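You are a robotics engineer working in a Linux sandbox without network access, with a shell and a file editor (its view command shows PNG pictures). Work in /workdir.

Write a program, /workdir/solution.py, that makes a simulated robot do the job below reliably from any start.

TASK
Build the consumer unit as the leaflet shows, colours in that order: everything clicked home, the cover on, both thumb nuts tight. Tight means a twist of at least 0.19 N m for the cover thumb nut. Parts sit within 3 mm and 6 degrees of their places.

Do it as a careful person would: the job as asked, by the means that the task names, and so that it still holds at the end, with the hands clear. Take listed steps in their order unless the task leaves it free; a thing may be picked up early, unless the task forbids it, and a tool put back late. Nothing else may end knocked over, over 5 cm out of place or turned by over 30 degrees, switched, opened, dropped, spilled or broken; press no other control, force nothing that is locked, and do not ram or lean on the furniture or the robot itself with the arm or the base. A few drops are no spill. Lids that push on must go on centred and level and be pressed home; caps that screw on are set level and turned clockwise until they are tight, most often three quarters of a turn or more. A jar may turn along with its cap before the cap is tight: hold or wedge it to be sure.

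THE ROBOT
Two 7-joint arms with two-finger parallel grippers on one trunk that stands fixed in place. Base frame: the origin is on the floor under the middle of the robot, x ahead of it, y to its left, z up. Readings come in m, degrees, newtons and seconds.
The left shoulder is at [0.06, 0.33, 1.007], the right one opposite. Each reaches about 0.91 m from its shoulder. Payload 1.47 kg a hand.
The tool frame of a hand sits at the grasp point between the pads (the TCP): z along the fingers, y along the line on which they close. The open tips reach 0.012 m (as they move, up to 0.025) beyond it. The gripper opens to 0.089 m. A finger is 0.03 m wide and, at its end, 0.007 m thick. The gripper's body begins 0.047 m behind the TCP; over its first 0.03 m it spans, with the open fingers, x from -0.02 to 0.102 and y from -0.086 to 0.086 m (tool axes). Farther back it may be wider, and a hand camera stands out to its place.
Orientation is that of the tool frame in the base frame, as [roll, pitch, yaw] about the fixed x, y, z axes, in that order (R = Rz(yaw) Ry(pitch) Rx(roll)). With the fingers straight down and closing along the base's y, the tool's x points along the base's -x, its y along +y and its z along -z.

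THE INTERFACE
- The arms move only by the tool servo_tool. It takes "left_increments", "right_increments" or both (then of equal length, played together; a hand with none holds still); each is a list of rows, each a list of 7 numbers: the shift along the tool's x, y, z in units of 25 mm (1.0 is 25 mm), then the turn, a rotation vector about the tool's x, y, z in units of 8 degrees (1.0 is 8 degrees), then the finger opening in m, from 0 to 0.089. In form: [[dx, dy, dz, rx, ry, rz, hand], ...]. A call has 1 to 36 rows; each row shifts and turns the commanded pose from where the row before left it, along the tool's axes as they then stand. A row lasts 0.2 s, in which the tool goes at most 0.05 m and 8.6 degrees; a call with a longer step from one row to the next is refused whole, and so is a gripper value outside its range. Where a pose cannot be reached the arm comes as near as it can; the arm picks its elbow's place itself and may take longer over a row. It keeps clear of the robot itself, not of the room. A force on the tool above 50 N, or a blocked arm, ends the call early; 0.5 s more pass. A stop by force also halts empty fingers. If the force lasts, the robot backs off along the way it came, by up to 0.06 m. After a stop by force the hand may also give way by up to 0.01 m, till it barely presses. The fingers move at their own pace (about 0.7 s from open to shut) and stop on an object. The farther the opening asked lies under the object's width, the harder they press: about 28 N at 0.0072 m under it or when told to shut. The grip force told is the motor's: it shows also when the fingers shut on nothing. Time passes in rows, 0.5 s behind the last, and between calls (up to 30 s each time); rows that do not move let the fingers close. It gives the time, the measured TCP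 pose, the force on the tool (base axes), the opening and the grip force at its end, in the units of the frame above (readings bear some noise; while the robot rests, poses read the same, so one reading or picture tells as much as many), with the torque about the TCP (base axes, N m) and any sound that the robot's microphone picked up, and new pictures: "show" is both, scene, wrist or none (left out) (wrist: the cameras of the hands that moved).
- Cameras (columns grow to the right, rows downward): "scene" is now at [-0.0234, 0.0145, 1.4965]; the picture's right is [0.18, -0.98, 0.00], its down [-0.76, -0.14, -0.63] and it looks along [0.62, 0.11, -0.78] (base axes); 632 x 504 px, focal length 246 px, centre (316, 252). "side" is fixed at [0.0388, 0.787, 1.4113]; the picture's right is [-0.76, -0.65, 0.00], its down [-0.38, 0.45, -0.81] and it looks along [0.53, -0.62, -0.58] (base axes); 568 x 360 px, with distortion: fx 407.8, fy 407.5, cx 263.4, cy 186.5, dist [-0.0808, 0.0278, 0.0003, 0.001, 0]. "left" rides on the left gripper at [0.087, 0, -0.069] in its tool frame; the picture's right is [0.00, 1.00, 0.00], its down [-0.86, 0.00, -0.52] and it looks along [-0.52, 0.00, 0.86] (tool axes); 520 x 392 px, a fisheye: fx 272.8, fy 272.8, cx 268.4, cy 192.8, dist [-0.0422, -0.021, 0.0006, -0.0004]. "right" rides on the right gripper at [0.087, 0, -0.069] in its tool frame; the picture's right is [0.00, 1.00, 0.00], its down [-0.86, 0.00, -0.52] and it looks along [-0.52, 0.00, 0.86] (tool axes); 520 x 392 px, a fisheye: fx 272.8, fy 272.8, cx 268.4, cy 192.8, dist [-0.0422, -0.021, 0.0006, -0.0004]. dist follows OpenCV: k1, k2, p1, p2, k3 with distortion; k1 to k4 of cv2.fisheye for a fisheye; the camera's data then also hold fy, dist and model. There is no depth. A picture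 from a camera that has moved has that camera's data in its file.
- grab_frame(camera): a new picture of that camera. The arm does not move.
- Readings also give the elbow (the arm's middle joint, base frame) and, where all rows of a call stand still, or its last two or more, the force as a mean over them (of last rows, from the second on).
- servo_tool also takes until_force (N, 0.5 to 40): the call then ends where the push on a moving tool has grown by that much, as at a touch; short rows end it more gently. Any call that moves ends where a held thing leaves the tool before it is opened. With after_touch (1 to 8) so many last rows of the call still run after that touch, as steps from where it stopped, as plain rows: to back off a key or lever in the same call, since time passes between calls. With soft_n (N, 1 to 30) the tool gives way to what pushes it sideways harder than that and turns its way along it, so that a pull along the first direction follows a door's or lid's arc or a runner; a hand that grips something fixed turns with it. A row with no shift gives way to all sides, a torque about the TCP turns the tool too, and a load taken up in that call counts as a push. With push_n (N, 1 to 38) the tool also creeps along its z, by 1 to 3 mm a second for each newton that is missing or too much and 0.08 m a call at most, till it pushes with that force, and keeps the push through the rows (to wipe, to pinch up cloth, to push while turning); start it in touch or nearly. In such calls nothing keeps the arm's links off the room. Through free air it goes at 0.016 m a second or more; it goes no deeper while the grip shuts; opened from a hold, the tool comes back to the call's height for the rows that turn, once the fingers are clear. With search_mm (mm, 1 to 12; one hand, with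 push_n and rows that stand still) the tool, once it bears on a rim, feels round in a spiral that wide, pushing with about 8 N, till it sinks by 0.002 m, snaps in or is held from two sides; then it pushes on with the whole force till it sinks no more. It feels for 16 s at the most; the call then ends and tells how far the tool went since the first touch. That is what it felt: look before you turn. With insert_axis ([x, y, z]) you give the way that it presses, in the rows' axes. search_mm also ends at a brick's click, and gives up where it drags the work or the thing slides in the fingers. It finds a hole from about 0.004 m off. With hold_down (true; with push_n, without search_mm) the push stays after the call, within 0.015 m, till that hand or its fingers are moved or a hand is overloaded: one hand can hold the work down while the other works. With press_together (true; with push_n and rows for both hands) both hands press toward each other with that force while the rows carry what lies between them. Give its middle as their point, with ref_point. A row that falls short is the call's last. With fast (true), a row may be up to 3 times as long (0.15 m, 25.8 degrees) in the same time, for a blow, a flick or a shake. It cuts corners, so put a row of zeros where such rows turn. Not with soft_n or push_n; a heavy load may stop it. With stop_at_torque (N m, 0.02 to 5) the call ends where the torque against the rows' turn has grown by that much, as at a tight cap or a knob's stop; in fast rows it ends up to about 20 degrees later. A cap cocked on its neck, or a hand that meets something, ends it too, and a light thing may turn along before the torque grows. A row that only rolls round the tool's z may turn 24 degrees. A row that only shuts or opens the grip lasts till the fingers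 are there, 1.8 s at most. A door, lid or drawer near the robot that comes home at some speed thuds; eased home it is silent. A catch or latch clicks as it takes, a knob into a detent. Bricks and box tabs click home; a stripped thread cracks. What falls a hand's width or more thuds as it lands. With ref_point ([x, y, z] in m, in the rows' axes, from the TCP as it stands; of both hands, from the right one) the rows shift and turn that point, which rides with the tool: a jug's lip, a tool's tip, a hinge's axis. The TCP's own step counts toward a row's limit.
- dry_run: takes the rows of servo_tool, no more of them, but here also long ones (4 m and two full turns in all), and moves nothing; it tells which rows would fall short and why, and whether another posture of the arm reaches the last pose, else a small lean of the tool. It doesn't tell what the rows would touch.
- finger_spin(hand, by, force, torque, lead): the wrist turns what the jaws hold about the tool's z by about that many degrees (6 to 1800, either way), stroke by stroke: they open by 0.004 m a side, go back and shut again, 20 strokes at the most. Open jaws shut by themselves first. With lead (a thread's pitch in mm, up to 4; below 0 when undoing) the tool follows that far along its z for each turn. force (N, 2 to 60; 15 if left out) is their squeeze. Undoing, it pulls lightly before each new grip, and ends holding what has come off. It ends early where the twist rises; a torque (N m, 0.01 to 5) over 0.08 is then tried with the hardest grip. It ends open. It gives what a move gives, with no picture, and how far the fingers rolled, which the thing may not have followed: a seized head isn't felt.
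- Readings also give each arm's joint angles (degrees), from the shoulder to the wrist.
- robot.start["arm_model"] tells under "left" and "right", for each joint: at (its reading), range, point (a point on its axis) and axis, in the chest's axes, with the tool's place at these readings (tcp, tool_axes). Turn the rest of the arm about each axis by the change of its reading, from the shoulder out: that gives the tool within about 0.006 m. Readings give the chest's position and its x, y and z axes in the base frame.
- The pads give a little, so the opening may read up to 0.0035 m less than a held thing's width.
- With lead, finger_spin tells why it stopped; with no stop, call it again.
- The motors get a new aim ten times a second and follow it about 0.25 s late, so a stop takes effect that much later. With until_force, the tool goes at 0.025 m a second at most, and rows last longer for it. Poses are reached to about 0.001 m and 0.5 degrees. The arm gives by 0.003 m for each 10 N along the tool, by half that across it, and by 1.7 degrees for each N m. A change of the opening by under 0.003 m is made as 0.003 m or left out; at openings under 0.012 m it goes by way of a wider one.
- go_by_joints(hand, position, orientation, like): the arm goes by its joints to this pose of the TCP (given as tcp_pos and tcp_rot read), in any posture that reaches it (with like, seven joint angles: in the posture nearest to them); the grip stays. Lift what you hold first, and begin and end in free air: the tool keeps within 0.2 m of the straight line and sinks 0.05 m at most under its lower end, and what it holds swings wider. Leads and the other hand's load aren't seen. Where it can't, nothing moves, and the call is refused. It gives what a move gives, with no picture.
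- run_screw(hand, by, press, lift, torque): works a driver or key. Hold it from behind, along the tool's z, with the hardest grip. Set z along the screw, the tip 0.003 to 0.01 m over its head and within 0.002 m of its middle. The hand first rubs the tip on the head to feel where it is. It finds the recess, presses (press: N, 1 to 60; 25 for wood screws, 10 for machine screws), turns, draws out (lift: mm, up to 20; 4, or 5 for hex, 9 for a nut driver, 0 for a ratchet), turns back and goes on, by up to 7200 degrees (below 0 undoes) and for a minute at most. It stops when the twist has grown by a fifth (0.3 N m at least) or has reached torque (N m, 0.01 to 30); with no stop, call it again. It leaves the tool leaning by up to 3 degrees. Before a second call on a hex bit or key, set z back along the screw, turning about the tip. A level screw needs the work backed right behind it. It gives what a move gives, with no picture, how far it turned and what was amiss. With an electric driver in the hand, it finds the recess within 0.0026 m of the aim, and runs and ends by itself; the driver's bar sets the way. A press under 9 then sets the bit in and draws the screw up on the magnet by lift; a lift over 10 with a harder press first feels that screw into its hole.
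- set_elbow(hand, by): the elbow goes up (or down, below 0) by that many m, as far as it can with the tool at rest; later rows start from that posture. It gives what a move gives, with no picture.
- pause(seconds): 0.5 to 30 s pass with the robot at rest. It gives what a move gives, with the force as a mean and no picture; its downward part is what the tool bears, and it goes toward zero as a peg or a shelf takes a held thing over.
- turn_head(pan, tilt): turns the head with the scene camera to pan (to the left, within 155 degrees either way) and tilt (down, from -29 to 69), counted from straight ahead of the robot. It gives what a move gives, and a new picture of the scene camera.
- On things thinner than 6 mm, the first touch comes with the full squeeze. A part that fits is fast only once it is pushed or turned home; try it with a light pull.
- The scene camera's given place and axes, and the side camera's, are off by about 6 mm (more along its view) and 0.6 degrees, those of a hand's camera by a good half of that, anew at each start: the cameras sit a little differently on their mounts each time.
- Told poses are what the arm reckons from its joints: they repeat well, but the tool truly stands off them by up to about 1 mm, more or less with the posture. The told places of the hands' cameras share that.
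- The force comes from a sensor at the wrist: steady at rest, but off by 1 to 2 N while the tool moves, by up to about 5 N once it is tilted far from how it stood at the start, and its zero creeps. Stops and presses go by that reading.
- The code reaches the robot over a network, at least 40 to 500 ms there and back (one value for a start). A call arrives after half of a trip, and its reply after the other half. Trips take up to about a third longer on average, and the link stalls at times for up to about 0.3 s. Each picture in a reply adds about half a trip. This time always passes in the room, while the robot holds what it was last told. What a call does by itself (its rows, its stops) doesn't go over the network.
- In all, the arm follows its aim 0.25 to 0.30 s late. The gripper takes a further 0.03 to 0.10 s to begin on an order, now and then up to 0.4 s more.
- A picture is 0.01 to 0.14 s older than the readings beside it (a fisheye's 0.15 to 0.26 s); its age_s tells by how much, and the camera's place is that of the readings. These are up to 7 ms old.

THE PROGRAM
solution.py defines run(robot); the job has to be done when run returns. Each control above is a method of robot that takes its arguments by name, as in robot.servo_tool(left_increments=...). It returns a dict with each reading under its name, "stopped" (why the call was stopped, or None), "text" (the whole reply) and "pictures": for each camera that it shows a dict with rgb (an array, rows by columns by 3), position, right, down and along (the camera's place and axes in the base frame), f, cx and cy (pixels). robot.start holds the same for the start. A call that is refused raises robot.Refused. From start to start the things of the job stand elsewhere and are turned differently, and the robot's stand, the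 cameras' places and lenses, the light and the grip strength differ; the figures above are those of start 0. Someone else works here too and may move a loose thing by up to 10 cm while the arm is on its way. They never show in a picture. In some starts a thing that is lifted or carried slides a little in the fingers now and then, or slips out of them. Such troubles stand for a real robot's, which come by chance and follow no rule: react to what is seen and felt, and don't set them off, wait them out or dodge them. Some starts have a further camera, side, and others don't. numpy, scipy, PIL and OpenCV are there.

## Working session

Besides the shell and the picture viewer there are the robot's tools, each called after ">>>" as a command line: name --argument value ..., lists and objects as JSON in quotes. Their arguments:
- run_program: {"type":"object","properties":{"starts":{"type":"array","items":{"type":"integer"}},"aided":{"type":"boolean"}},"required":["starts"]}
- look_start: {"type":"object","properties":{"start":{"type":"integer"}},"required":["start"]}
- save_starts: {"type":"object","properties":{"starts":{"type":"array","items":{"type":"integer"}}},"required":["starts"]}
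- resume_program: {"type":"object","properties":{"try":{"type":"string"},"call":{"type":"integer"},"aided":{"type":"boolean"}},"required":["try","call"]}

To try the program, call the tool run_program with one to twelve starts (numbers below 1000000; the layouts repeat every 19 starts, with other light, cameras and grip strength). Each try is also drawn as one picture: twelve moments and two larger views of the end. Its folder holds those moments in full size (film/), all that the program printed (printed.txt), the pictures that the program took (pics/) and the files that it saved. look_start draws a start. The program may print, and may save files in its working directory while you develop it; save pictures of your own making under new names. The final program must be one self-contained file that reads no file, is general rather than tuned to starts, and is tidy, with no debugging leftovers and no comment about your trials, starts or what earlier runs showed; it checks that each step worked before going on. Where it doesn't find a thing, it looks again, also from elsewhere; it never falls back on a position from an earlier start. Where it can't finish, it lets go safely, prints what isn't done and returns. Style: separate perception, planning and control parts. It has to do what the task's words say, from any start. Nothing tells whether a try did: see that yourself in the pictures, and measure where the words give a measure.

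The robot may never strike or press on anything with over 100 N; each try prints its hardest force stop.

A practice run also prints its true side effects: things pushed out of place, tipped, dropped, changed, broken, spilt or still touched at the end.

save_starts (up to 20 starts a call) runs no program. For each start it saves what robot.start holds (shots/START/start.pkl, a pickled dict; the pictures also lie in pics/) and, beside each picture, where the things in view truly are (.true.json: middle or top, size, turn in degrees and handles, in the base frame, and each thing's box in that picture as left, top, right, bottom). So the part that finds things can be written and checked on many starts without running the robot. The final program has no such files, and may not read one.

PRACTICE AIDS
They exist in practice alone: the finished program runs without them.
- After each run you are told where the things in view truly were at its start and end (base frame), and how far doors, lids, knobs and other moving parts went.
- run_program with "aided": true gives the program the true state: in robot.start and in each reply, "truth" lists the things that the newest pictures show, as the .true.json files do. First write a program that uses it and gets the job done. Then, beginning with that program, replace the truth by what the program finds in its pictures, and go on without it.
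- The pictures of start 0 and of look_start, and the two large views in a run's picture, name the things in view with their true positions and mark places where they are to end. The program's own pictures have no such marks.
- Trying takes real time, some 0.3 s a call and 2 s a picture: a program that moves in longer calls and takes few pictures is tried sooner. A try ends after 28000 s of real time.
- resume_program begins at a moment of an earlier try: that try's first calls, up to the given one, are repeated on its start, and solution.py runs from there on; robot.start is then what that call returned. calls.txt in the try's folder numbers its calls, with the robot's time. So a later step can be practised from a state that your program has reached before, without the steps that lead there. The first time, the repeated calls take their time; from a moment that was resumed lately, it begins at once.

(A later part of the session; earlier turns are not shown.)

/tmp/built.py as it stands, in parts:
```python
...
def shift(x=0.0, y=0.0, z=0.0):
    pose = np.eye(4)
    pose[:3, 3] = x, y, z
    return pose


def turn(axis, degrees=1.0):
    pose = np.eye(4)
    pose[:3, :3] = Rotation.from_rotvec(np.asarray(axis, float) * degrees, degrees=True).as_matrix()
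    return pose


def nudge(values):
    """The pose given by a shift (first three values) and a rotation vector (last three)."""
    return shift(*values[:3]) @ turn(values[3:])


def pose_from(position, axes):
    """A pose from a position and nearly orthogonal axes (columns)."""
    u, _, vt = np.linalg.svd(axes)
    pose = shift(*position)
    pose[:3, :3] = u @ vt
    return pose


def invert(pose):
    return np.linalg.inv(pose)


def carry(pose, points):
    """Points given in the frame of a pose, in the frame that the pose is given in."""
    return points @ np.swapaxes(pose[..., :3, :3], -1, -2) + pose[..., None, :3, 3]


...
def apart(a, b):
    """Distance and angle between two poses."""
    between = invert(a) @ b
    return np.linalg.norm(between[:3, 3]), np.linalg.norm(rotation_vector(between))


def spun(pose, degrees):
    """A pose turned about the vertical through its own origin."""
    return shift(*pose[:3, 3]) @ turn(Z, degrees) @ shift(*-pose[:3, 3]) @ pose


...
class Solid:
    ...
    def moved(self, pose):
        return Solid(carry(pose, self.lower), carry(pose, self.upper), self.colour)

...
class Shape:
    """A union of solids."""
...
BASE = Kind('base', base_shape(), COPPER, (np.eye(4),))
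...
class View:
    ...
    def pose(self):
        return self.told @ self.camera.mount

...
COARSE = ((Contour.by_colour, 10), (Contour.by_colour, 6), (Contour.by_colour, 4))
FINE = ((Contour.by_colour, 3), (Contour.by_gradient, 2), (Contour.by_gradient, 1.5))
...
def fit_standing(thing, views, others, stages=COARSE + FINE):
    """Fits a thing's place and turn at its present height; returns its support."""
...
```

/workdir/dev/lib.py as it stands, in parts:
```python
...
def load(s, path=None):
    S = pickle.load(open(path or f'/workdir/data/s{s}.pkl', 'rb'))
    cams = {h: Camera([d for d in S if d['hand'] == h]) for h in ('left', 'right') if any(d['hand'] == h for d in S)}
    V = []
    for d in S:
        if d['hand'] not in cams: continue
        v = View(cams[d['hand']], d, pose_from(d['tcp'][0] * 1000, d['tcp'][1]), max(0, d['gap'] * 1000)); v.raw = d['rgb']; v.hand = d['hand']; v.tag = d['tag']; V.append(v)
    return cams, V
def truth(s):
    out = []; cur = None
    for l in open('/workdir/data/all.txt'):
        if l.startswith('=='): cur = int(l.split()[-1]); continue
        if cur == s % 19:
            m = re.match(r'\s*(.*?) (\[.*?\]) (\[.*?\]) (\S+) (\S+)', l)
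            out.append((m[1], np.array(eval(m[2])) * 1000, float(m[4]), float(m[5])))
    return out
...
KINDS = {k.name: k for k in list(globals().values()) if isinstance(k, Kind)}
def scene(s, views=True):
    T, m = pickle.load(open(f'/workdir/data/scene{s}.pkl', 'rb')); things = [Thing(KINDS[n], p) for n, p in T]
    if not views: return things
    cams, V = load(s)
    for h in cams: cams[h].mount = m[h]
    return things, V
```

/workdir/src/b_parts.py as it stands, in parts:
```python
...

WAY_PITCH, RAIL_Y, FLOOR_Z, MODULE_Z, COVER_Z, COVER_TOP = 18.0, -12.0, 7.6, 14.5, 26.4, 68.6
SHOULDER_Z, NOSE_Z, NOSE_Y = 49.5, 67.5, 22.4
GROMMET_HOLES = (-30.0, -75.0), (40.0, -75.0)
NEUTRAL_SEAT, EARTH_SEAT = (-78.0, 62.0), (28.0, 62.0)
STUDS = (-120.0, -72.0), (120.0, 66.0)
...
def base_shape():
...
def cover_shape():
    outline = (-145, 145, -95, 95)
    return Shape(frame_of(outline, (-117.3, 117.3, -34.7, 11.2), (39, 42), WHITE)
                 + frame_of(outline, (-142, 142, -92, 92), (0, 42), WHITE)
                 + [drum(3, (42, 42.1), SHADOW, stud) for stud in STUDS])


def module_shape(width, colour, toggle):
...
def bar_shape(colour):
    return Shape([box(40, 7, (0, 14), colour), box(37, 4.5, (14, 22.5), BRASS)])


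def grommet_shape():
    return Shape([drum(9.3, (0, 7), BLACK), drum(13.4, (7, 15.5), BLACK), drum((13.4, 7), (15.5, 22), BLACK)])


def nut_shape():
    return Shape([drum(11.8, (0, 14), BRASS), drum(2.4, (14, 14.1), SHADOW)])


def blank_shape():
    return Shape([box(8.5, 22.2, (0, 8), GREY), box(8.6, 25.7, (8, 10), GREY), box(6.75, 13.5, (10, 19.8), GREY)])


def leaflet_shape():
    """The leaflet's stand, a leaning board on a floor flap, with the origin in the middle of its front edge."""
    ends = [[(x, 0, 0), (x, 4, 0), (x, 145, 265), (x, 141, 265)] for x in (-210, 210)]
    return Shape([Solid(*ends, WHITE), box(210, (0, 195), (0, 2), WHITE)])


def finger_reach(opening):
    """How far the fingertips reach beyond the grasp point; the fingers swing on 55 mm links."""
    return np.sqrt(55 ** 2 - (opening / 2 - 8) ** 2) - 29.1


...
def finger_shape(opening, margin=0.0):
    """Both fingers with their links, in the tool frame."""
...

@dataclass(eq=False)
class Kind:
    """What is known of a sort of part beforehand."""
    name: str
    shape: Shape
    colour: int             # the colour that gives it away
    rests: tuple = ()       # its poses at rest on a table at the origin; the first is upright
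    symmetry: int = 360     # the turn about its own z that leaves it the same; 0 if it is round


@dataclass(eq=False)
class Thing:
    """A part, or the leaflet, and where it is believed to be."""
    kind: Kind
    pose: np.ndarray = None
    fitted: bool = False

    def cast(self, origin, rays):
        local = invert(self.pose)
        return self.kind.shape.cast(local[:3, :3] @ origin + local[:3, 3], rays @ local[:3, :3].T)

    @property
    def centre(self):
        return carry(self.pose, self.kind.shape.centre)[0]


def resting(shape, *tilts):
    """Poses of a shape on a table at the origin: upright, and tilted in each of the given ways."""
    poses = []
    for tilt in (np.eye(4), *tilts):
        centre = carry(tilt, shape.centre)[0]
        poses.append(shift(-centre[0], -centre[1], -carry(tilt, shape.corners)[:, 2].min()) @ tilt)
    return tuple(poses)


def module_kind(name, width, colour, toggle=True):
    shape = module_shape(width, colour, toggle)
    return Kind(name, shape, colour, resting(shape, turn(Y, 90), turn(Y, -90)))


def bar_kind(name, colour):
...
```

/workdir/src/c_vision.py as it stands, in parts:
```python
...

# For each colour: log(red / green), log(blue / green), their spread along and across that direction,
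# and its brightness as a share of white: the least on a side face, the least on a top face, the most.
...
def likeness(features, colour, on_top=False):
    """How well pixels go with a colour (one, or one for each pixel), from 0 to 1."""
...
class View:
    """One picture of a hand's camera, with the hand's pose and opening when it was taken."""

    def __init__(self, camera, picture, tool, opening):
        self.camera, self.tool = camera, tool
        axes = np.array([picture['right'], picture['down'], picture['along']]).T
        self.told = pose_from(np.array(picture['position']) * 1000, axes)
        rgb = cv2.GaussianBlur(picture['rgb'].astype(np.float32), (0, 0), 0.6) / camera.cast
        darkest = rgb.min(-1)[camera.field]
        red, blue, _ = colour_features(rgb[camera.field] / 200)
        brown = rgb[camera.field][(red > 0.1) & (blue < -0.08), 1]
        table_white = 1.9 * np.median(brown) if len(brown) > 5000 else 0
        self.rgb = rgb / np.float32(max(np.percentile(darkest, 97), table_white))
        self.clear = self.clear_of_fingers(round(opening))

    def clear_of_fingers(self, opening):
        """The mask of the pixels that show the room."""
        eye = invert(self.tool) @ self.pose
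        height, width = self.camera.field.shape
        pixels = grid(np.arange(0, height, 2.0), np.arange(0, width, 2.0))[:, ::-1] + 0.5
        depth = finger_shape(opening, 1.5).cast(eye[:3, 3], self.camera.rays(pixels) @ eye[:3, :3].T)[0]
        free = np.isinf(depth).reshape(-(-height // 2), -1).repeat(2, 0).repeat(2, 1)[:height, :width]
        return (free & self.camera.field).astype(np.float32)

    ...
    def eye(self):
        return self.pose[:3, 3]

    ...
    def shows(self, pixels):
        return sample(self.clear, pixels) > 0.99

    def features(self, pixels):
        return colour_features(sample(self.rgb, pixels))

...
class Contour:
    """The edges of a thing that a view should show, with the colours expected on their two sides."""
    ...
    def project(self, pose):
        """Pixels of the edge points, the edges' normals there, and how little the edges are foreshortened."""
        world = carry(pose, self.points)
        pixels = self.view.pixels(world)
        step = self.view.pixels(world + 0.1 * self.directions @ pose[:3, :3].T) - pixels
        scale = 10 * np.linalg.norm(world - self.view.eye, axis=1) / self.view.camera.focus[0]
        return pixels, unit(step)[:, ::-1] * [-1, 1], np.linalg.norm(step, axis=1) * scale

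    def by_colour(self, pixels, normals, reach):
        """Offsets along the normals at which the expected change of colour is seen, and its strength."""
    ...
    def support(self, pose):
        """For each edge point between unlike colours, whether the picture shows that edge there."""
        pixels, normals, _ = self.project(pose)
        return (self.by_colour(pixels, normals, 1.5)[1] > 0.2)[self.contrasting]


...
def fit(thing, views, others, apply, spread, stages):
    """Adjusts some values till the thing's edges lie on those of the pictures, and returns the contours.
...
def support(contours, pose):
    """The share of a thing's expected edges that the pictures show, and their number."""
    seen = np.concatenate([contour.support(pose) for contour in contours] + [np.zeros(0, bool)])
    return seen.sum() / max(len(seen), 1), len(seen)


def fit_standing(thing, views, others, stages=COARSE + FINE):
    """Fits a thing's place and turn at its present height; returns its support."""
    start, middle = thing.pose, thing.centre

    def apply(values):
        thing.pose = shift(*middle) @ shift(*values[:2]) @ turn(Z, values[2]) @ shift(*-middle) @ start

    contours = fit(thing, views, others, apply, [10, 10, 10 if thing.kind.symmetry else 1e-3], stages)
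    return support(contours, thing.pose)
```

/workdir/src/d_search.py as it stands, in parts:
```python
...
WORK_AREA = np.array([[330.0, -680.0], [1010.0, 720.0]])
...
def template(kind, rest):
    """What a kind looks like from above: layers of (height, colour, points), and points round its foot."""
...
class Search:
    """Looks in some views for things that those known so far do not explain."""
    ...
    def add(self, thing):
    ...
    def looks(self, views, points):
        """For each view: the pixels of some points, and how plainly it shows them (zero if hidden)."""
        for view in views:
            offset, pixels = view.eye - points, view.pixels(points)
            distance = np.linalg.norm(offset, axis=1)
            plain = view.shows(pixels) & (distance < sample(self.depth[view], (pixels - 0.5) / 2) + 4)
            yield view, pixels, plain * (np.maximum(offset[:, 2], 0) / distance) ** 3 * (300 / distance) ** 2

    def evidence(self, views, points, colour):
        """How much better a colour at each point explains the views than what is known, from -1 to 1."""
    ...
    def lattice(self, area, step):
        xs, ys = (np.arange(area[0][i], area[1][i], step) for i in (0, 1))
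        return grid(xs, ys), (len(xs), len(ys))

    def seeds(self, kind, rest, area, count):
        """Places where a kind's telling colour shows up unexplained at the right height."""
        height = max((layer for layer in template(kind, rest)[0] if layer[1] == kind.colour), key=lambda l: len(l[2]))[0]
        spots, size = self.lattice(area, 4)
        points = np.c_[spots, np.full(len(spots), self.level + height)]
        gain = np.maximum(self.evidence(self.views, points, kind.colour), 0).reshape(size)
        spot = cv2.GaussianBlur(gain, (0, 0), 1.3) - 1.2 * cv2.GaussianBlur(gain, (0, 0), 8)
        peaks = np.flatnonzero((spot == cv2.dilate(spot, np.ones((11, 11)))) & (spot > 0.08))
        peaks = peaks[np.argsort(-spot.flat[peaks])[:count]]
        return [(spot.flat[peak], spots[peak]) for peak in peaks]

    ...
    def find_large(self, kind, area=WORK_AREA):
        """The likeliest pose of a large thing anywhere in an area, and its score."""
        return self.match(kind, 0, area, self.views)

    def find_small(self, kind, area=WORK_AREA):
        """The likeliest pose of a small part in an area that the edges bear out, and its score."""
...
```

View /workdir/v/a.png

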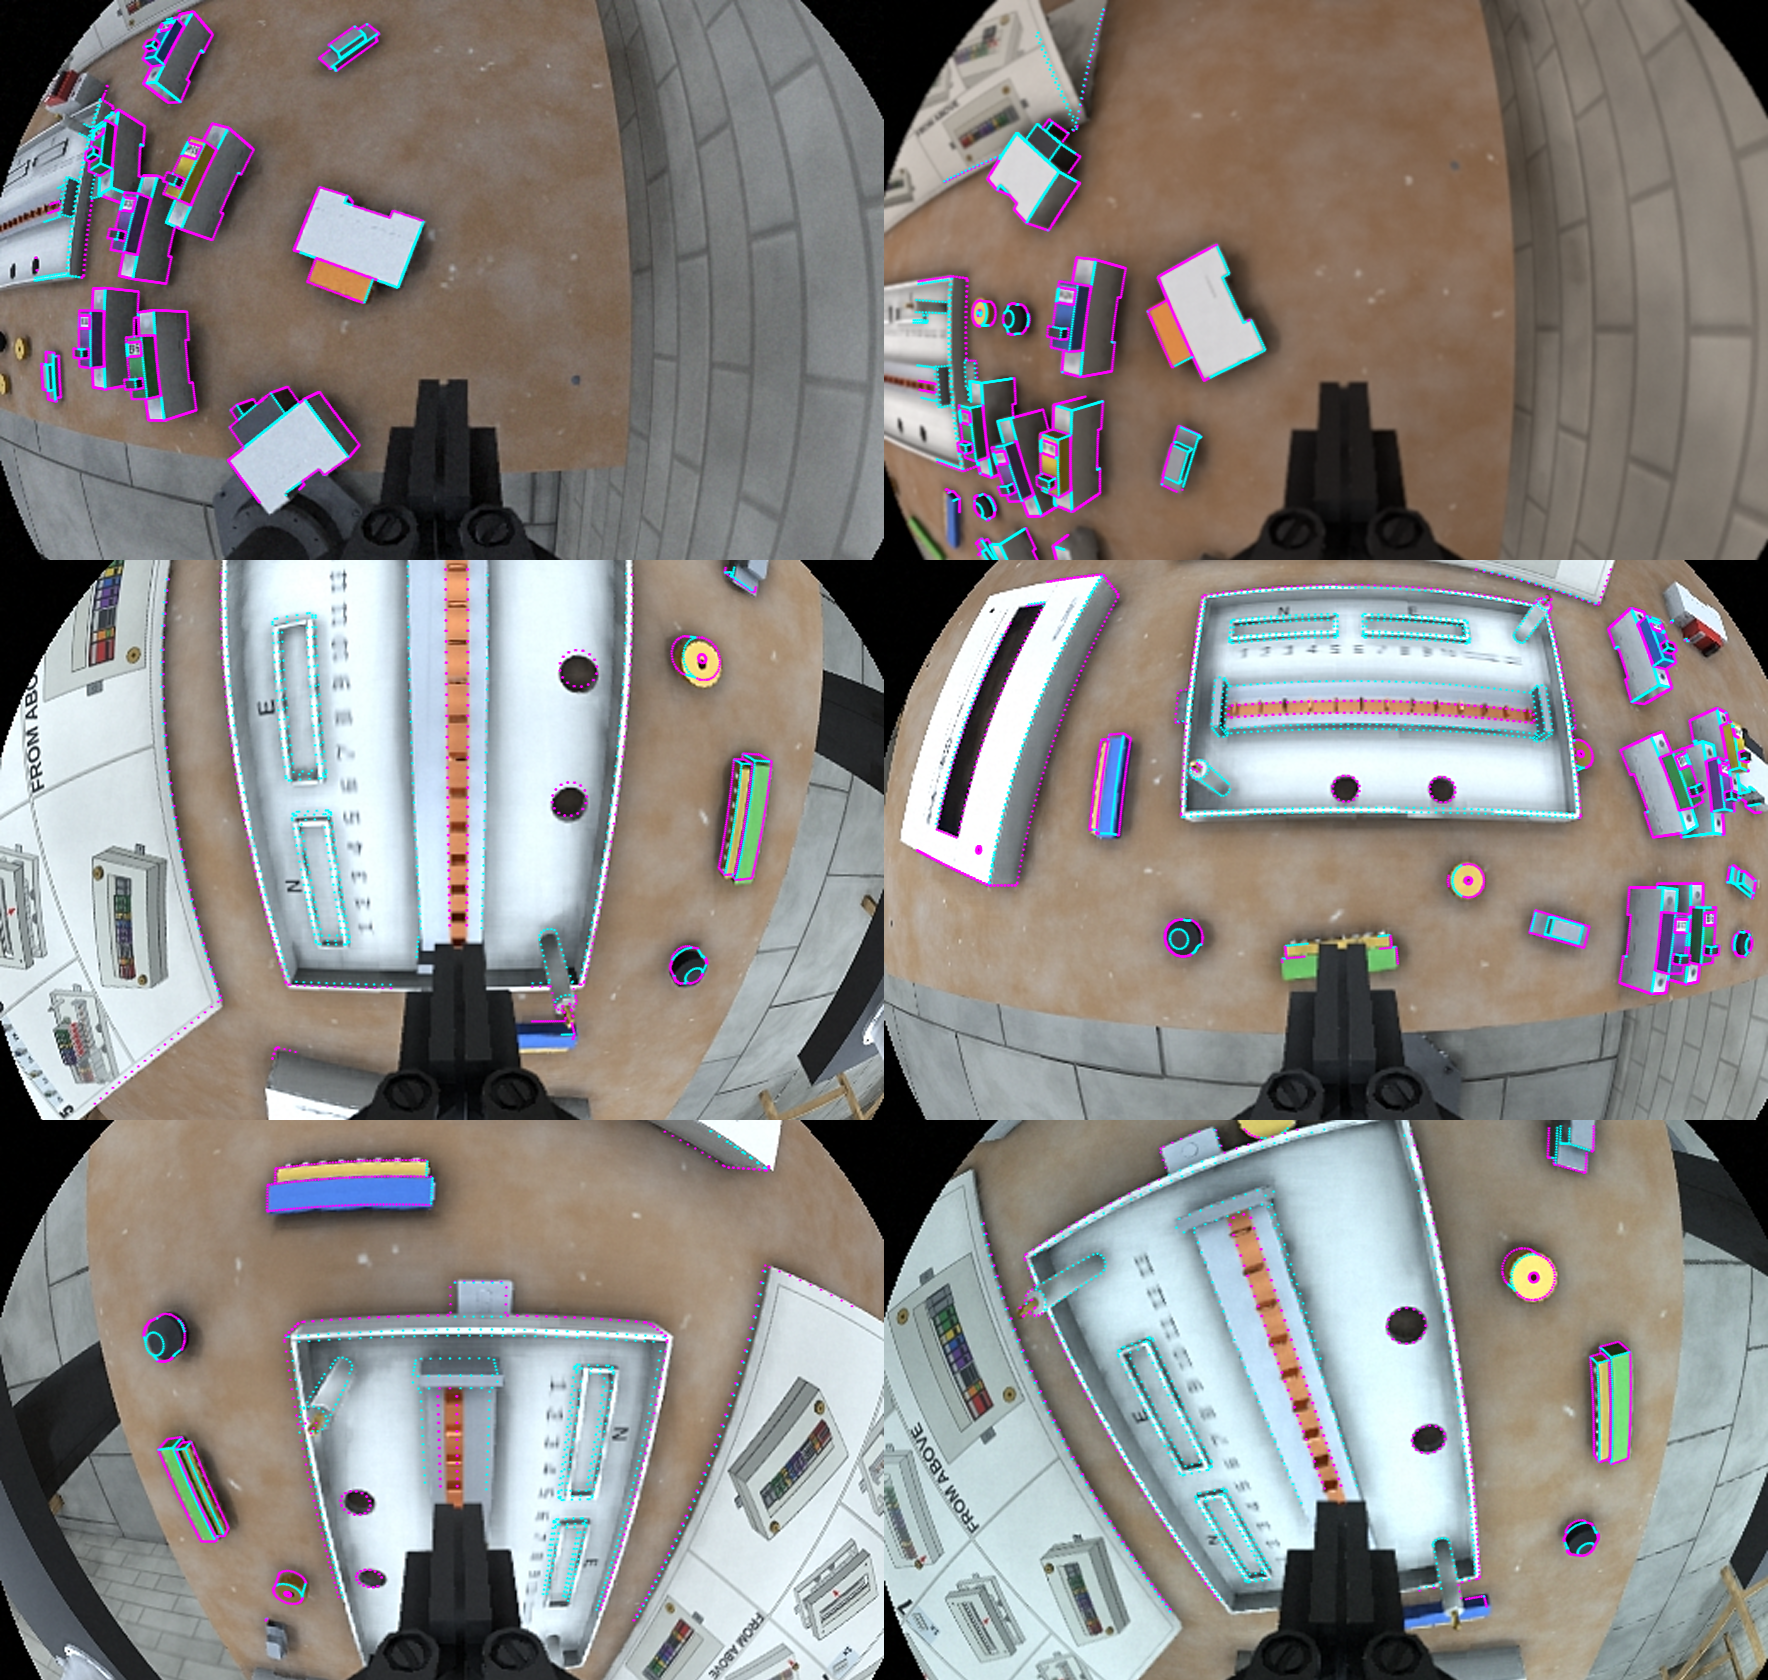

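```bash
cd /workdir && cat > /tmp/t12.py <<'E'
exec(open('dev/lib.py').read())
for s in map(int,sys.argv[1:]):
    T,V=scene(s); b=T[0]; tr=np.array([645+50*round((b.pose[0,3]-645)/50),35+50*round((b.pose[1,3]-35)/50)]); o=[]
    for k in (2,4,5,6,7,10,12,13,14,15):
        th=Thing(BASE,b.pose); r=fit_standing(th,[V[k]],T[1:],COARSE[2:]+FINE); d=th.pose[:2,3]-tr; o.append(f'{d[0]:4.1f},{d[1]:4.1f}')
    print(s,' | '.join(o))
E
python /tmp/t12.py 0 1 3 5 9 10 13 17 18; python - <<'E'
import pickle,numpy as np
S=pickle.load(open('/workdir/data/s9.pkl','rb'))
for d in S[:8]:
    p,R=d['tcp']; C=np.array([d['right'],d['down'],d['along']]).T
    print(d['age_s'],np.round(R.T@(d['position']-p)*1000,1),np.round(R.T@C[:,2],4),d['f'],d['cx'],d['cy'],d['dist'])
E
```

```text
0  0.4, 0.5 |  0.5, 0.5 |  0.4, 0.8 |  0.5, 0.3 |  0.5, 0.4 | -0.0,-1.2 |  0.6,-1.0 | -0.8,-0.6 |  0.4,-1.1 |  0.2,-0.4
1  0.7,-0.1 |  0.9, 0.6 |  0.8, 0.3 |  0.4,-0.3 |  0.7,-0.4 |  1.2,-1.0 |  1.5,-0.2 |  1.4,-0.4 |  1.3,-0.9 |  1.3,-0.4
3 -0.1,-0.6 |  0.4,-0.2 |  0.1,-0.4 | -0.2,-0.3 |  0.1,-0.5 |  0.1, 0.3 |  0.2, 0.5 |  0.3, 0.7 |  0.2, 0.7 |  0.1, 0.9
5  0.8, 0.6 |  1.0, 0.5 |  0.6, 1.0 |  0.5, 0.3 |  0.9, 0.3 |  0.7, 0.1 |  1.0, 0.2 |  0.7, 0.3 |  0.8, 0.3 |  0.9, 0.1
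9 -0.9,-1.5 | -0.8,-1.4 | -1.1, 1.4 |  2.3,-1.3 |  3.0, 0.6 | -1.0,-2.0 | -0.5,-2.5 | -1.0,-2.1 | -1.0,-2.0 | -0.8,-2.3
10 -0.5,-0.5 |  0.2,-0.4 | -0.6,-0.3 |  0.1, 0.9 |  0.2, 0.9 | -0.6,-0.9 | -0.5,-0.7 | -0.7,-0.4 | -0.9,-0.8 | -0.7,-0.9
13  1.4, 0.5 |  1.3,-0.4 |  1.3,-0.2 |  1.1,-0.0 |  1.5, 0.1 |  1.1,-0.1 |  1.0,-0.2 |  0.8, 0.3 |  0.8,-0.1 |  1.0,-0.0
17  0.1,-0.7 |  0.2,-1.1 |  0.3,-0.5 |  0.4,-0.3 |  0.2, 0.2 |  0.1,-0.8 |  0.6,-0.8 | -0.0,-0.4 | -0.0,-0.9 |  0.1,-0.8
18 -0.5, 0.3 | -0.2, 0.3 | -0.6,-0.1 | -0.4, 0.2 | -0.4,-0.0 | -0.7, 0.3 | -0.0, 0.1 | -1.6, 1.6 | -0.6, 1.2 | -0.3, 1.4
0.172 [ 86.9   0.  -69. ] [-0.5164  0.      0.8564] 272.8 268.4 192.8 [-0.0422 -0.021   0.0006 -0.0004]
0.178 [ 86.9  -0.2 -69. ] [-5.172e-01 -4.000e-04  8.559e-01] 272.8 268.4 192.8 [-0.0422 -0.021   0.0006 -0.0004]
0.183 [ 86.8  -0.5 -68.7] [-0.5164  0.0011  0.8563] 272.8 268.4 192.8 [-0.0422 -0.021   0.0006 -0.0004]
0.169 [ 86.9  -0.3 -68.6] [-5.173e-01  8.000e-04  8.558e-01] 272.8 268.4 192.8 [-0.0422 -0.021   0.0006 -0.0004]
0.183 [ 87.   -0.5 -68.9] [-5.165e-01  3.000e-04  8.563e-01] 272.8 268.4 192.8 [-0.0422 -0.021   0.0006 -0.0004]
0.192 [ 86.7  -0.7 -68.9] [-5.171e-01  5.000e-04  8.560e-01] 272.8 268.4 192.8 [-0.0422 -0.021   0.0006 -0.0004]
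0.168 [ 87.    0.4 -68.9] [-5.176e-01  5.000e-04  8.556e-01] 272.8 268.4 192.8 [-0.0422 -0.021   0.0006 -0.0004]
0.192 [ 86.4   0.5 -69. ] [-5.176e-01  6.000e-04  8.556e-01] 272.8 268.4 192.8 [-0.0422 -0.021   0.0006 -0.0004]
```

```bash
cd /workdir && python - <<'E'
p='src/d_search.py'; s=open(p).read()
s=s.replace('''        height = max((layer for layer in template(kind, rest)[0] if layer[1] == kind.colour), key=lambda l: len(l[2]))[0]
''','''        height, colour, _ = max(template(kind, rest)[0], key=lambda layer: (layer[1] != WHITE, len(layer[2])))
''').replace("self.evidence(self.views, points, kind.colour), 0)","self.evidence(self.views, points, colour), 0)")
open(p,'w').write(s)
p='src/c_vision.py'; s=open(p).read()
s=s.replace('''    """One picture of a hand's camera, with the hand's pose and opening when it was taken."""

    def __init__(self, camera, picture, tool, opening):
        self.camera, self.tool = camera, tool
        axes = np.array([picture['right'], picture['down'], picture['along']]).T
        self.told = pose_from(np.array(picture['position']) * 1000, axes)
''','''    """One picture of a hand's camera, taken with the fingers at some opening."""

    def __init__(self, camera, picture, opening):
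        self.camera = camera
        axes = np.array([picture['right'], picture['down'], picture['along']]).T
        self.told = pose_from(np.array(picture['position']) * 1000, axes)
        self.tool = self.told @ invert(CAMERA_ON_TOOL)
''').replace("self.clear = self.clear_of_fingers(round(opening))","self.clear = self.clear_of_fingers(max(0, round(opening)))").replace("finger_shape(opening, 1.5)","finger_shape(opening, 1.0)")
s=s.replace("# For each colour: log","CAMERA_ON_TOOL = pose_from([87, 0, -69], np.array([[0, 1, 0], [-0.8561, 0, -0.5168], [-0.5168, 0, 0.8561]]).T)\n\n# For each colour: log")
open(p,'w').write(s)
p='src/b_parts.py'; s=open(p).read()
a=s.index('@dataclass(eq=False)\nclass Kind'); 
s=s[:a]+'''@dataclass(eq=False)
class Hold:
    """Two opposite faces that the pads can take, given as the box between them and the axis across them."""
    axis: int
    low: tuple
    high: tuple
    final: bool = False     # whether the part may be fitted by it
    cost: float = 0.0


@dataclass(eq=False)
class Kind:
    """What is known of a sort of part beforehand."""
    name: str
    shape: Shape
    holds: tuple = ()
    symmetry: int = 360     # the turn about its own z that leaves it the same; 0 if it is round
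    tilts: tuple = ()       # the turns from upright into the other ways in which it can lie

    def __post_init__(self):
        self.rests = []
        for tilt in (np.eye(4), *self.tilts):
            x, y, _ = carry(tilt, self.shape.centre)[0] * (tilt[2, 2] < 0.5)
            self.rests.append(shift(-x, -y, -carry(tilt, self.shape.corners)[:, 2].min()) @ tilt)


@dataclass(eq=False)
class Thing:
    """A part, or the leaflet, and where it is believed to be."""
    kind: Kind
    pose: np.ndarray = None
    fitted: bool = False

    def cast(self, origin, rays):
        local = invert(self.pose)
        return self.kind.shape.cast(local[:3, :3] @ origin + local[:3, 3], rays @ local[:3, :3].T)

    @property
    def centre(self):
        return carry(self.pose, self.kind.shape.centre)[0]

    @property
    def rest(self):
        """The index of the rest of its kind that it lies in."""
        return int(np.argmax([rest[2, :3] @ self.pose[2, :3] for rest in self.kind.rests]))


def module_kind(name, width, colour, toggle=True):
    half = width / 2
    holds = (Hold(1, (-half, -NOSE_Y, SHOULDER_Z), (half, NOSE_Y, NOSE_Z), final=True),
             Hold(1, (-half, -41, 15), (half, 41, SHOULDER_Z), cost=0.3),
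             Hold(0, (-half, -22, 30), (half, 22, NOSE_Z), cost=0.3),
             Hold(2, (-half, 24, 0), (half, 41, SHOULDER_Z), cost=1.5),
             Hold(2, (-half, -41, 0), (half, -24, SHOULDER_Z), cost=1.5))
    return Kind(name, module_shape(width, colour, toggle), holds, tilts=(turn(Y, 90), turn(Y, -90)))


def bar_kind(name, colour):
    holds = (Hold(1, (-22, -7, 0), (22, 7, 14), final=True),
             Hold(0, (-40, -7, 0), (40, 7, 14), final=True, cost=0.5),
             Hold(2, (-22, -4.5, 0), (22, 4.5, 23)))
    return Kind(name, bar_shape(colour), holds, 180, (turn(X, 90),))


BASE = Kind('base', base_shape())
LEAFLET = Kind('leaflet', leaflet_shape())
COVER = Kind('cover', cover_shape(), (Hold(0, (117.3, -28, 12), (145, 8, 42), final=True),
                                      Hold(0, (-145, -28, 12), (-117.3, 8, 42)),
                                      Hold(1, (-16, -95, 12), (16, -34.7, 42))))
MAIN_SWITCH = module_kind('main switch', 35.3, RED)
SURGE = module_kind('surge module', 17.6, ORANGE, toggle=False)
EARTH_LEAKAGE = module_kind('earth leakage module', 35.3, DARK)
PURPLE_BREAKER = module_kind('purple breaker', 17.6, PURPLE)
BLUE_BREAKER = module_kind('blue breaker', 17.6, BLUE)
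YELLOW_BREAKER = module_kind('yellow breaker', 17.6, YELLOW)
GREEN_BREAKER = module_kind('green breaker', 17.6, GREEN)
NEUTRAL_BAR = bar_kind('neutral bar', BLUE)
EARTH_BAR = bar_kind('earth bar', LIME)
GROMMET = Kind('cable grommet', grommet_shape(), (Hold(1, (-6, -13.4, 7), (6, 13.4, 15.5), final=True),), 0)
NUT = Kind('thumb nut', nut_shape(), (Hold(1, (-6, -11.6, 1), (6, 11.6, 14), final=True),), 0)
BLANK = Kind('blanking plate', blank_shape(), (Hold(1, (-6.75, -13.5, 10), (6.75, 13.5, 19.8), final=True),
                                               Hold(0, (-8.6, -20, 0), (8.6, 20, 10), cost=0.3),
                                               Hold(1, (-8.6, -25.7, 6), (8.6, 25.7, 10), cost=1.0)), 180)
MODULES = (MAIN_SWITCH, SURGE, EARTH_LEAKAGE, PURPLE_BREAKER, BLUE_BREAKER, YELLOW_BREAKER, GREEN_BREAKER)


def way(number, height):
    return shift(WAY_PITCH * (number - 7), RAIL_Y, height)


# The leaflet's steps in their order: each part and its place in the frame of the base.
BUILD = (*((GROMMET, shift(*hole, GROMMET_Z)) for hole in GROMMET_HOLES),
         (NEUTRAL_BAR, shift(*NEUTRAL_SEAT, BAR_Z)), (EARTH_BAR, shift(*EARTH_SEAT, BAR_Z)),
         (MAIN_SWITCH, way(1.5, MODULE_Z)), (SURGE, way(3, MODULE_Z)), (EARTH_LEAKAGE, way(4.5, MODULE_Z)),
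         (PURPLE_BREAKER, way(6, MODULE_Z)), (PURPLE_BREAKER, way(7, MODULE_Z)), (BLUE_BREAKER, way(8, MODULE_Z)),
         (YELLOW_BREAKER, way(9, MODULE_Z)), (GREEN_BREAKER, way(10, MODULE_Z)), (GREEN_BREAKER, way(11, MODULE_Z)),
         (COVER, shift(z=COVER_Z)),
         *((NUT, shift(*stud, COVER_TOP)) for stud in STUDS),
         (BLANK, way(12, BLANK_Z)), (BLANK, way(13, BLANK_Z)))

'''
s=s.replace("WAY_PITCH, RAIL_Y, FLOOR_Z, MODULE_Z, COVER_Z, COVER_TOP = 18.0, -12.0, 7.6, 14.5, 26.4, 68.6\n","WAY_PITCH, RAIL_Y, FLOOR_Z, COVER_TOP = 18.0, -12.0, 7.6, 68.5\nGROMMET_Z, BAR_Z, MODULE_Z, COVER_Z, BLANK_Z = 0.8, 7.6, 14.5, 26.4, 60.5\n")
open(p,'w').write(s)
p='dev/lib.py'; s=open(p).read()
s=s.replace("View(cams[d['hand']], d, pose_from(d['tcp'][0] * 1000, d['tcp'][1]), max(0, d['gap'] * 1000))","View(cams[d['hand']], d, d['gap'] * 1000)")
open(p,'w').write(s)
E
cat > src/e_scene.py <<'E'

# ======================================================================================================
# Perception: what is believed of the whole table
# ======================================================================================================

USUAL_TABLE_HEIGHT = 740.0
SEARCH_ORDER = (*reversed(MODULES), NEUTRAL_BAR, EARTH_BAR, NUT, GROMMET, BLANK)    # what hides others first


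def showing(views, thing):
    """The views that show a good part of a large thing."""
    probes = carry(thing.pose, np.array([[x, y, 0] for x in (-60, 60) for y in (0, 60)]))
    return [view for view in views if view.shows(view.pixels(probes)).sum() >= 2]


class Scene:
    """The table, the base, the leaflet and the parts. A thing's pose is None while it is not known."""

    def __init__(self):
        self.level = USUAL_TABLE_HEIGHT
        self.table = None
        self.base, self.leaflet = Thing(BASE), Thing(LEAFLET)
        self.parts = [Thing(kind) for kind, _ in BUILD]

    def known(self, *left_out):
        things = (self.base, self.leaflet, *self.parts)
        return [thing for thing in things if thing.pose is not None and thing not in left_out]

    def loose(self):
        return [part for part in self.parts if not part.fitted]

    def find_base(self, views):
        """Finds the base roughly, with cameras whose mounts are not yet known."""
        score, pose = Search(views, [], self.level).find_large(BASE)
        self.base.pose = pose if score > 0.15 else None
        return self.base.pose is not None

    def calibrate(self, views):
        """Finds the cameras' mounts, the table's height and the base's pose from many views of the base."""
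        base, poses = self.base, []

        def adjust(camera, stages, height_spread):
            mount, start = camera.mount, base.pose

            def apply(values):
                camera.mount = mount @ nudge(values[:6])
                base.pose = shift(*values[6:9]) @ spun(start, values[9])

            own = showing([view for view in views if view.camera is camera], base)
            contours = fit(base, own, [], apply, [4, 4, 4, 0.5, 0.5, 0.5, 20, 20, height_spread, 5], stages)
            return support(contours, base.pose)[0]

        cameras = list({id(view.camera): view.camera for view in views}.values())
        for camera in cameras:
            adjust(camera, COARSE[:1] * 2 + COARSE * 2 + FINE, 10)
            poses.append(base.pose)
        seen_level = np.mean([pose[2, 3] for pose in poses])
        if abs(seen_level - self.level) > 5:
            self.level = seen_level
        shares = []
        for index, camera in enumerate(cameras):
            base.pose = shift(z=self.level - poses[index][2, 3]) @ poses[index]
            shares.append(adjust(camera, COARSE[1:] + FINE * 2, 1e-4))
            poses[index] = base.pose
        base.pose = pose_from(np.mean(poses, 0)[:3, 3], np.mean(poses, 0)[:3, :3])
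        return min(shares) > 0.55

    def find_missing(self, views, area=WORK_AREA):
        """Looks for every thing whose pose is not known."""
        search = Search(views, self.known(), self.level)
        for thing in (*(part for part in self.parts if part.kind is COVER), self.leaflet):
            if thing.pose is None:
                score, thing.pose = search.find_large(thing.kind, area)
                if score * fit_standing(thing, showing(views, thing), search.known, COARSE[:1] + COARSE + FINE)[0] > 0.15:
                    search.add(thing)
                else:
                    thing.pose = None
        for part in (part for kind in SEARCH_ORDER for part in self.parts if part.kind is kind):
            if part.pose is None:
                score, pose = search.find_small(part.kind, area)
                if score > 0.15:
                    part.pose = pose
                    search.add(part)
        if self.table is None:
            self.table = search.table_outline()

    def track(self, thing, view):
        """Refits a thing that should be in a view. If it is not there, its pose becomes unknown."""
        share, count = fit_standing(thing, [view], self.known(thing), COARSE[1:] + FINE)
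        if share < 0.55 or count < 12:
            thing.pose = None
        return thing.pose is not None

    def track_base(self, view):
        """Refits the base as the arm now reckons it; keeps the old pose if too little of it shows."""
        base, start = self.base, self.base.pose
        others = [thing for thing in self.known(base) if not thing.fitted]
        whole = Thing(Kind('unit', Shape([solid.moved(invert(start) @ thing.pose) for thing in self.known(*others)
                                          for solid in thing.kind.shape.solids])), start)
        share, count = fit_standing(whole, [view], others, FINE, spread=(0.5, 0.5, 0.05))
        if share > 0.6 and count > 60 and apart(start, whole.pose)[0] < 3:
            for thing in self.known(*others):
                thing.pose = whole.pose @ invert(start) @ thing.pose

    def track_in_hand(self, thing, view, grasp):
        """The tool's pose in a held part's frame as a view shows it, or None if the view does not bear it out."""
        tip = shift(z=finger_reach(grasp.width) - 5)

        def apply(values):
            thing.pose = view.tool @ tip @ nudge(values) @ invert(grasp.tool @ tip)

        twist = 0.5 if thing.kind.symmetry else 1e-3
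        contours = fit(thing, [view], self.known(thing), apply, [3, 0.3, 3, 0.5, 3, twist], COARSE * 2 + FINE)
        share, count = support(contours, thing.pose)
        return invert(thing.pose) @ view.tool if share > 0.5 and count >= 10 else None

    def gone(self, view):
        """The loose things that a view should show plainly, but does not."""
        missing = []
        for thing in (part for part in self.loose() if part.pose is not None):
            offset = view.eye - thing.centre
            if offset[2] > 0.55 * np.linalg.norm(offset) and view.shows(view.pixels(thing.centre)):
                contour = Contour(view, thing, self.known(thing))
                pixels, normals, _ = contour.project(thing.pose)
                seen = contour.by_colour(pixels, normals, 5)[1][contour.contrasting] > 0.2
                if len(seen) > 25 and seen.mean() < 0.3:
                    missing.append(thing)
        return missing

E
python - <<'E'
p='/workdir/src/c_vision.py'; s=open(p).read()
s=s.replace("def fit_standing(thing, views, others, stages=COARSE + FINE):","def fit_standing(thing, views, others, stages, spread=(10, 10, 10)):")
s=s.replace("[10, 10, 10 if thing.kind.symmetry else 1e-3], stages)","[*spread[:2], 1e-3 if spins_freely else spread[2]], stages)").replace("    start, middle = thing.pose, thing.centre\n","    start, middle = thing.pose, thing.centre\n    spins_freely = not thing.kind.symmetry and thing.rest == 0\n")
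open(p,'w').write(s)
p='/workdir/src/d_search.py'; s=open(p).read()
s=s.replace('''    def seeds(self''','''    def table_outline(self):
        """The corners of the convex region that has the table's colour."""
        spots, size = self.lattice(WORK_AREA + [[-60, -150], [0, 150]], 4)
        total, weight = np.zeros(len(spots)), np.full(len(spots), 1e-3)
        for view, pixels, plain in self.looks(self.views, np.c_[spots, np.full(len(spots), self.level)]):
            total += plain * likeness(view.features(pixels), TABLE)
            weight += plain
        brown = (total / weight > 0.6).reshape(size).astype(np.uint8)
        brown = cv2.morphologyEx(brown, cv2.MORPH_OPEN, np.ones((9, 9), np.uint8))
        _, labels, stats, _ = cv2.connectedComponentsWithStats(brown)
        large = (stats[labels, cv2.CC_STAT_AREA] > 1500) & (brown > 0)
        return cv2.convexHull(spots[large.ravel()].astype(np.float32))[:, 0]

    def seeds(self''')
open(p,'w').write(s)
E
cat > /tmp/t5.py <<'E'
exec(open('dev/lib.py').read())
for s in map(int,sys.argv[1:]):
    t=time.time(); cams,V=load(s); sc=Scene(); ok=sc.find_base(V[:5]),sc.calibrate(V); t1=time.time()-t; sc.find_missing(V); T=truth(s); line=[]
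    for th in sc.parts:
        k=th.kind
        if th.pose is None: line.append(f'{k.name} NONE'); continue
        d=min(np.linalg.norm(x[1][:2]-th.centre[:2]) for x in T if k.name in x[0])
        if d>2.2 and not(k in(NUT,BLANK) and d>40): line.append(f'{k.name} {d:.1f}')
    tb=sc.table
    print(s,round(t1),round(time.time()-t),ok,sc.level,sc.base.pose[:2,3],None if sc.leaflet.pose is None else sc.leaflet.pose[:2,3].round(),tb.min(0),tb.max(0),line,flush=True)
    pickle.dump(([(x.kind.name,x.pose) for x in (sc.base,sc.leaflet,*sc.parts)],{h:cams[h].mount for h in cams},sc.table),open(f'data/scene{s}.pkl','wb'))
E
python - <<'E'
p='/workdir/dev/lib.py'; s=open(p).read()
a=s.index('def scene(s')
s=s[:a]+'''def scene(s, views=True):
    T, m, tb = pickle.load(open(f'/workdir/data/scene{s}.pkl', 'rb')); sc = Scene(); sc.table = tb
    for t, (n, p) in zip((sc.base, sc.leaflet, *sc.parts), T): t.pose = p
    if not views: return sc
    cams, V = load(s)
    for h in cams: cams[h].mount = m[h]
    return sc, V
'''
open(p,'w').write(s)
E
export OMP_NUM_THREADS=1 OPENBLAS_NUM_THREADS=1; (python /tmp/t5.py 0 1 2 3 4 5 6 7 8 9 > /tmp/o1 2>&1 &  python /tmp/t5.py 10 11 12 13 14 15 16 17 18 > /tmp/o2 2>&1; wait; cat /tmp/o1 /tmp/o2)
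```

```text
0 3 23 (True, np.True_) 740.0 [695.11 134.83] [842.  81.] [ 442. -514.] [1006.  814.] []
1 3 27 (True, np.True_) 740.0 [695.9   34.74] [890.   4.] [ 442. -614.] [1006.  854.] []
2 3 27 (True, np.True_) 740.0 [694.88  34.77] [864.  35.] [ 442. -614.] [1006.  866.] []
3 3 24 (True, np.True_) 740.0 [695.14  85.12] [892.   3.] [ 442. -562.] [1006.  842.] []
4 3 25 (True, np.True_) 740.0 [645.36 -15.84] [859.  52.] [ 390. -666.] [1006.  750.] []
5 3 30 (True, np.True_) 740.0 [645.76  85.38] [847.  79.] [ 394. -566.] [1006.  846.] []
6 3 24 (True, np.True_) 740.0 [693.98 135.43] [897.  51.] [ 442. -514.] [1006.  866.] ['surge module 2.3']
7 3 24 (True, np.True_) 740.0 [645.33 -14.95] [775. -58.] [ 394. -666.] [1006.  850.] []
8 3 29 (True, np.True_) 740.0 [645.21 -14.93] [869. -51.] [ 394. -666.] [1006.  846.] []
9 3 26 (True, np.True_) 740.0 [694.85  34.  ] [850.  17.] [ 442. -614.] [1006.  854.] ['main switch 2.7', 'purple breaker 2.8']
10 3 26 (True, np.True_) 740.0 [644.96 -15.26] [848.  57.] [ 390. -666.] [1006.  862.] []
11 3 29 (True, np.True_) 740.0 [695.68 -15.28] [898. -58.] [ 442. -662.] [1006.  854.] []
12 3 26 (True, np.True_) 740.0 [694.65  35.29] [872. -48.] [ 442. -614.] [1006.  774.] []
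13 3 26 (True, np.True_) 740.0 [645.88 134.96] [851. 179.] [ 394. -514.] [1006.  846.] []
14 3 25 (True, np.True_) 740.0 [695.15 135.33] [823. 263.] [ 442. -514.] [1006.  842.] []
15 3 27 (True, np.True_) 740.0 [695.26  85.07] [905. 140.] [ 442. -566.] [1006.  850.] []
16 3 23 (True, np.True_) 740.0 [645.66 135.29] [844. 234.] [ 390. -514.] [1006.  866.] []
17 3 27 (True, np.True_) 740.0 [695.21  34.38] [880. 123.] [ 442. -614.] [1006.  778.] ['neutral bar NONE']
18 3 25 (True, np.True_) 740.0 [694.24 185.69] [895. 116.] [ 442. -466.] [1006.  850.] []
```

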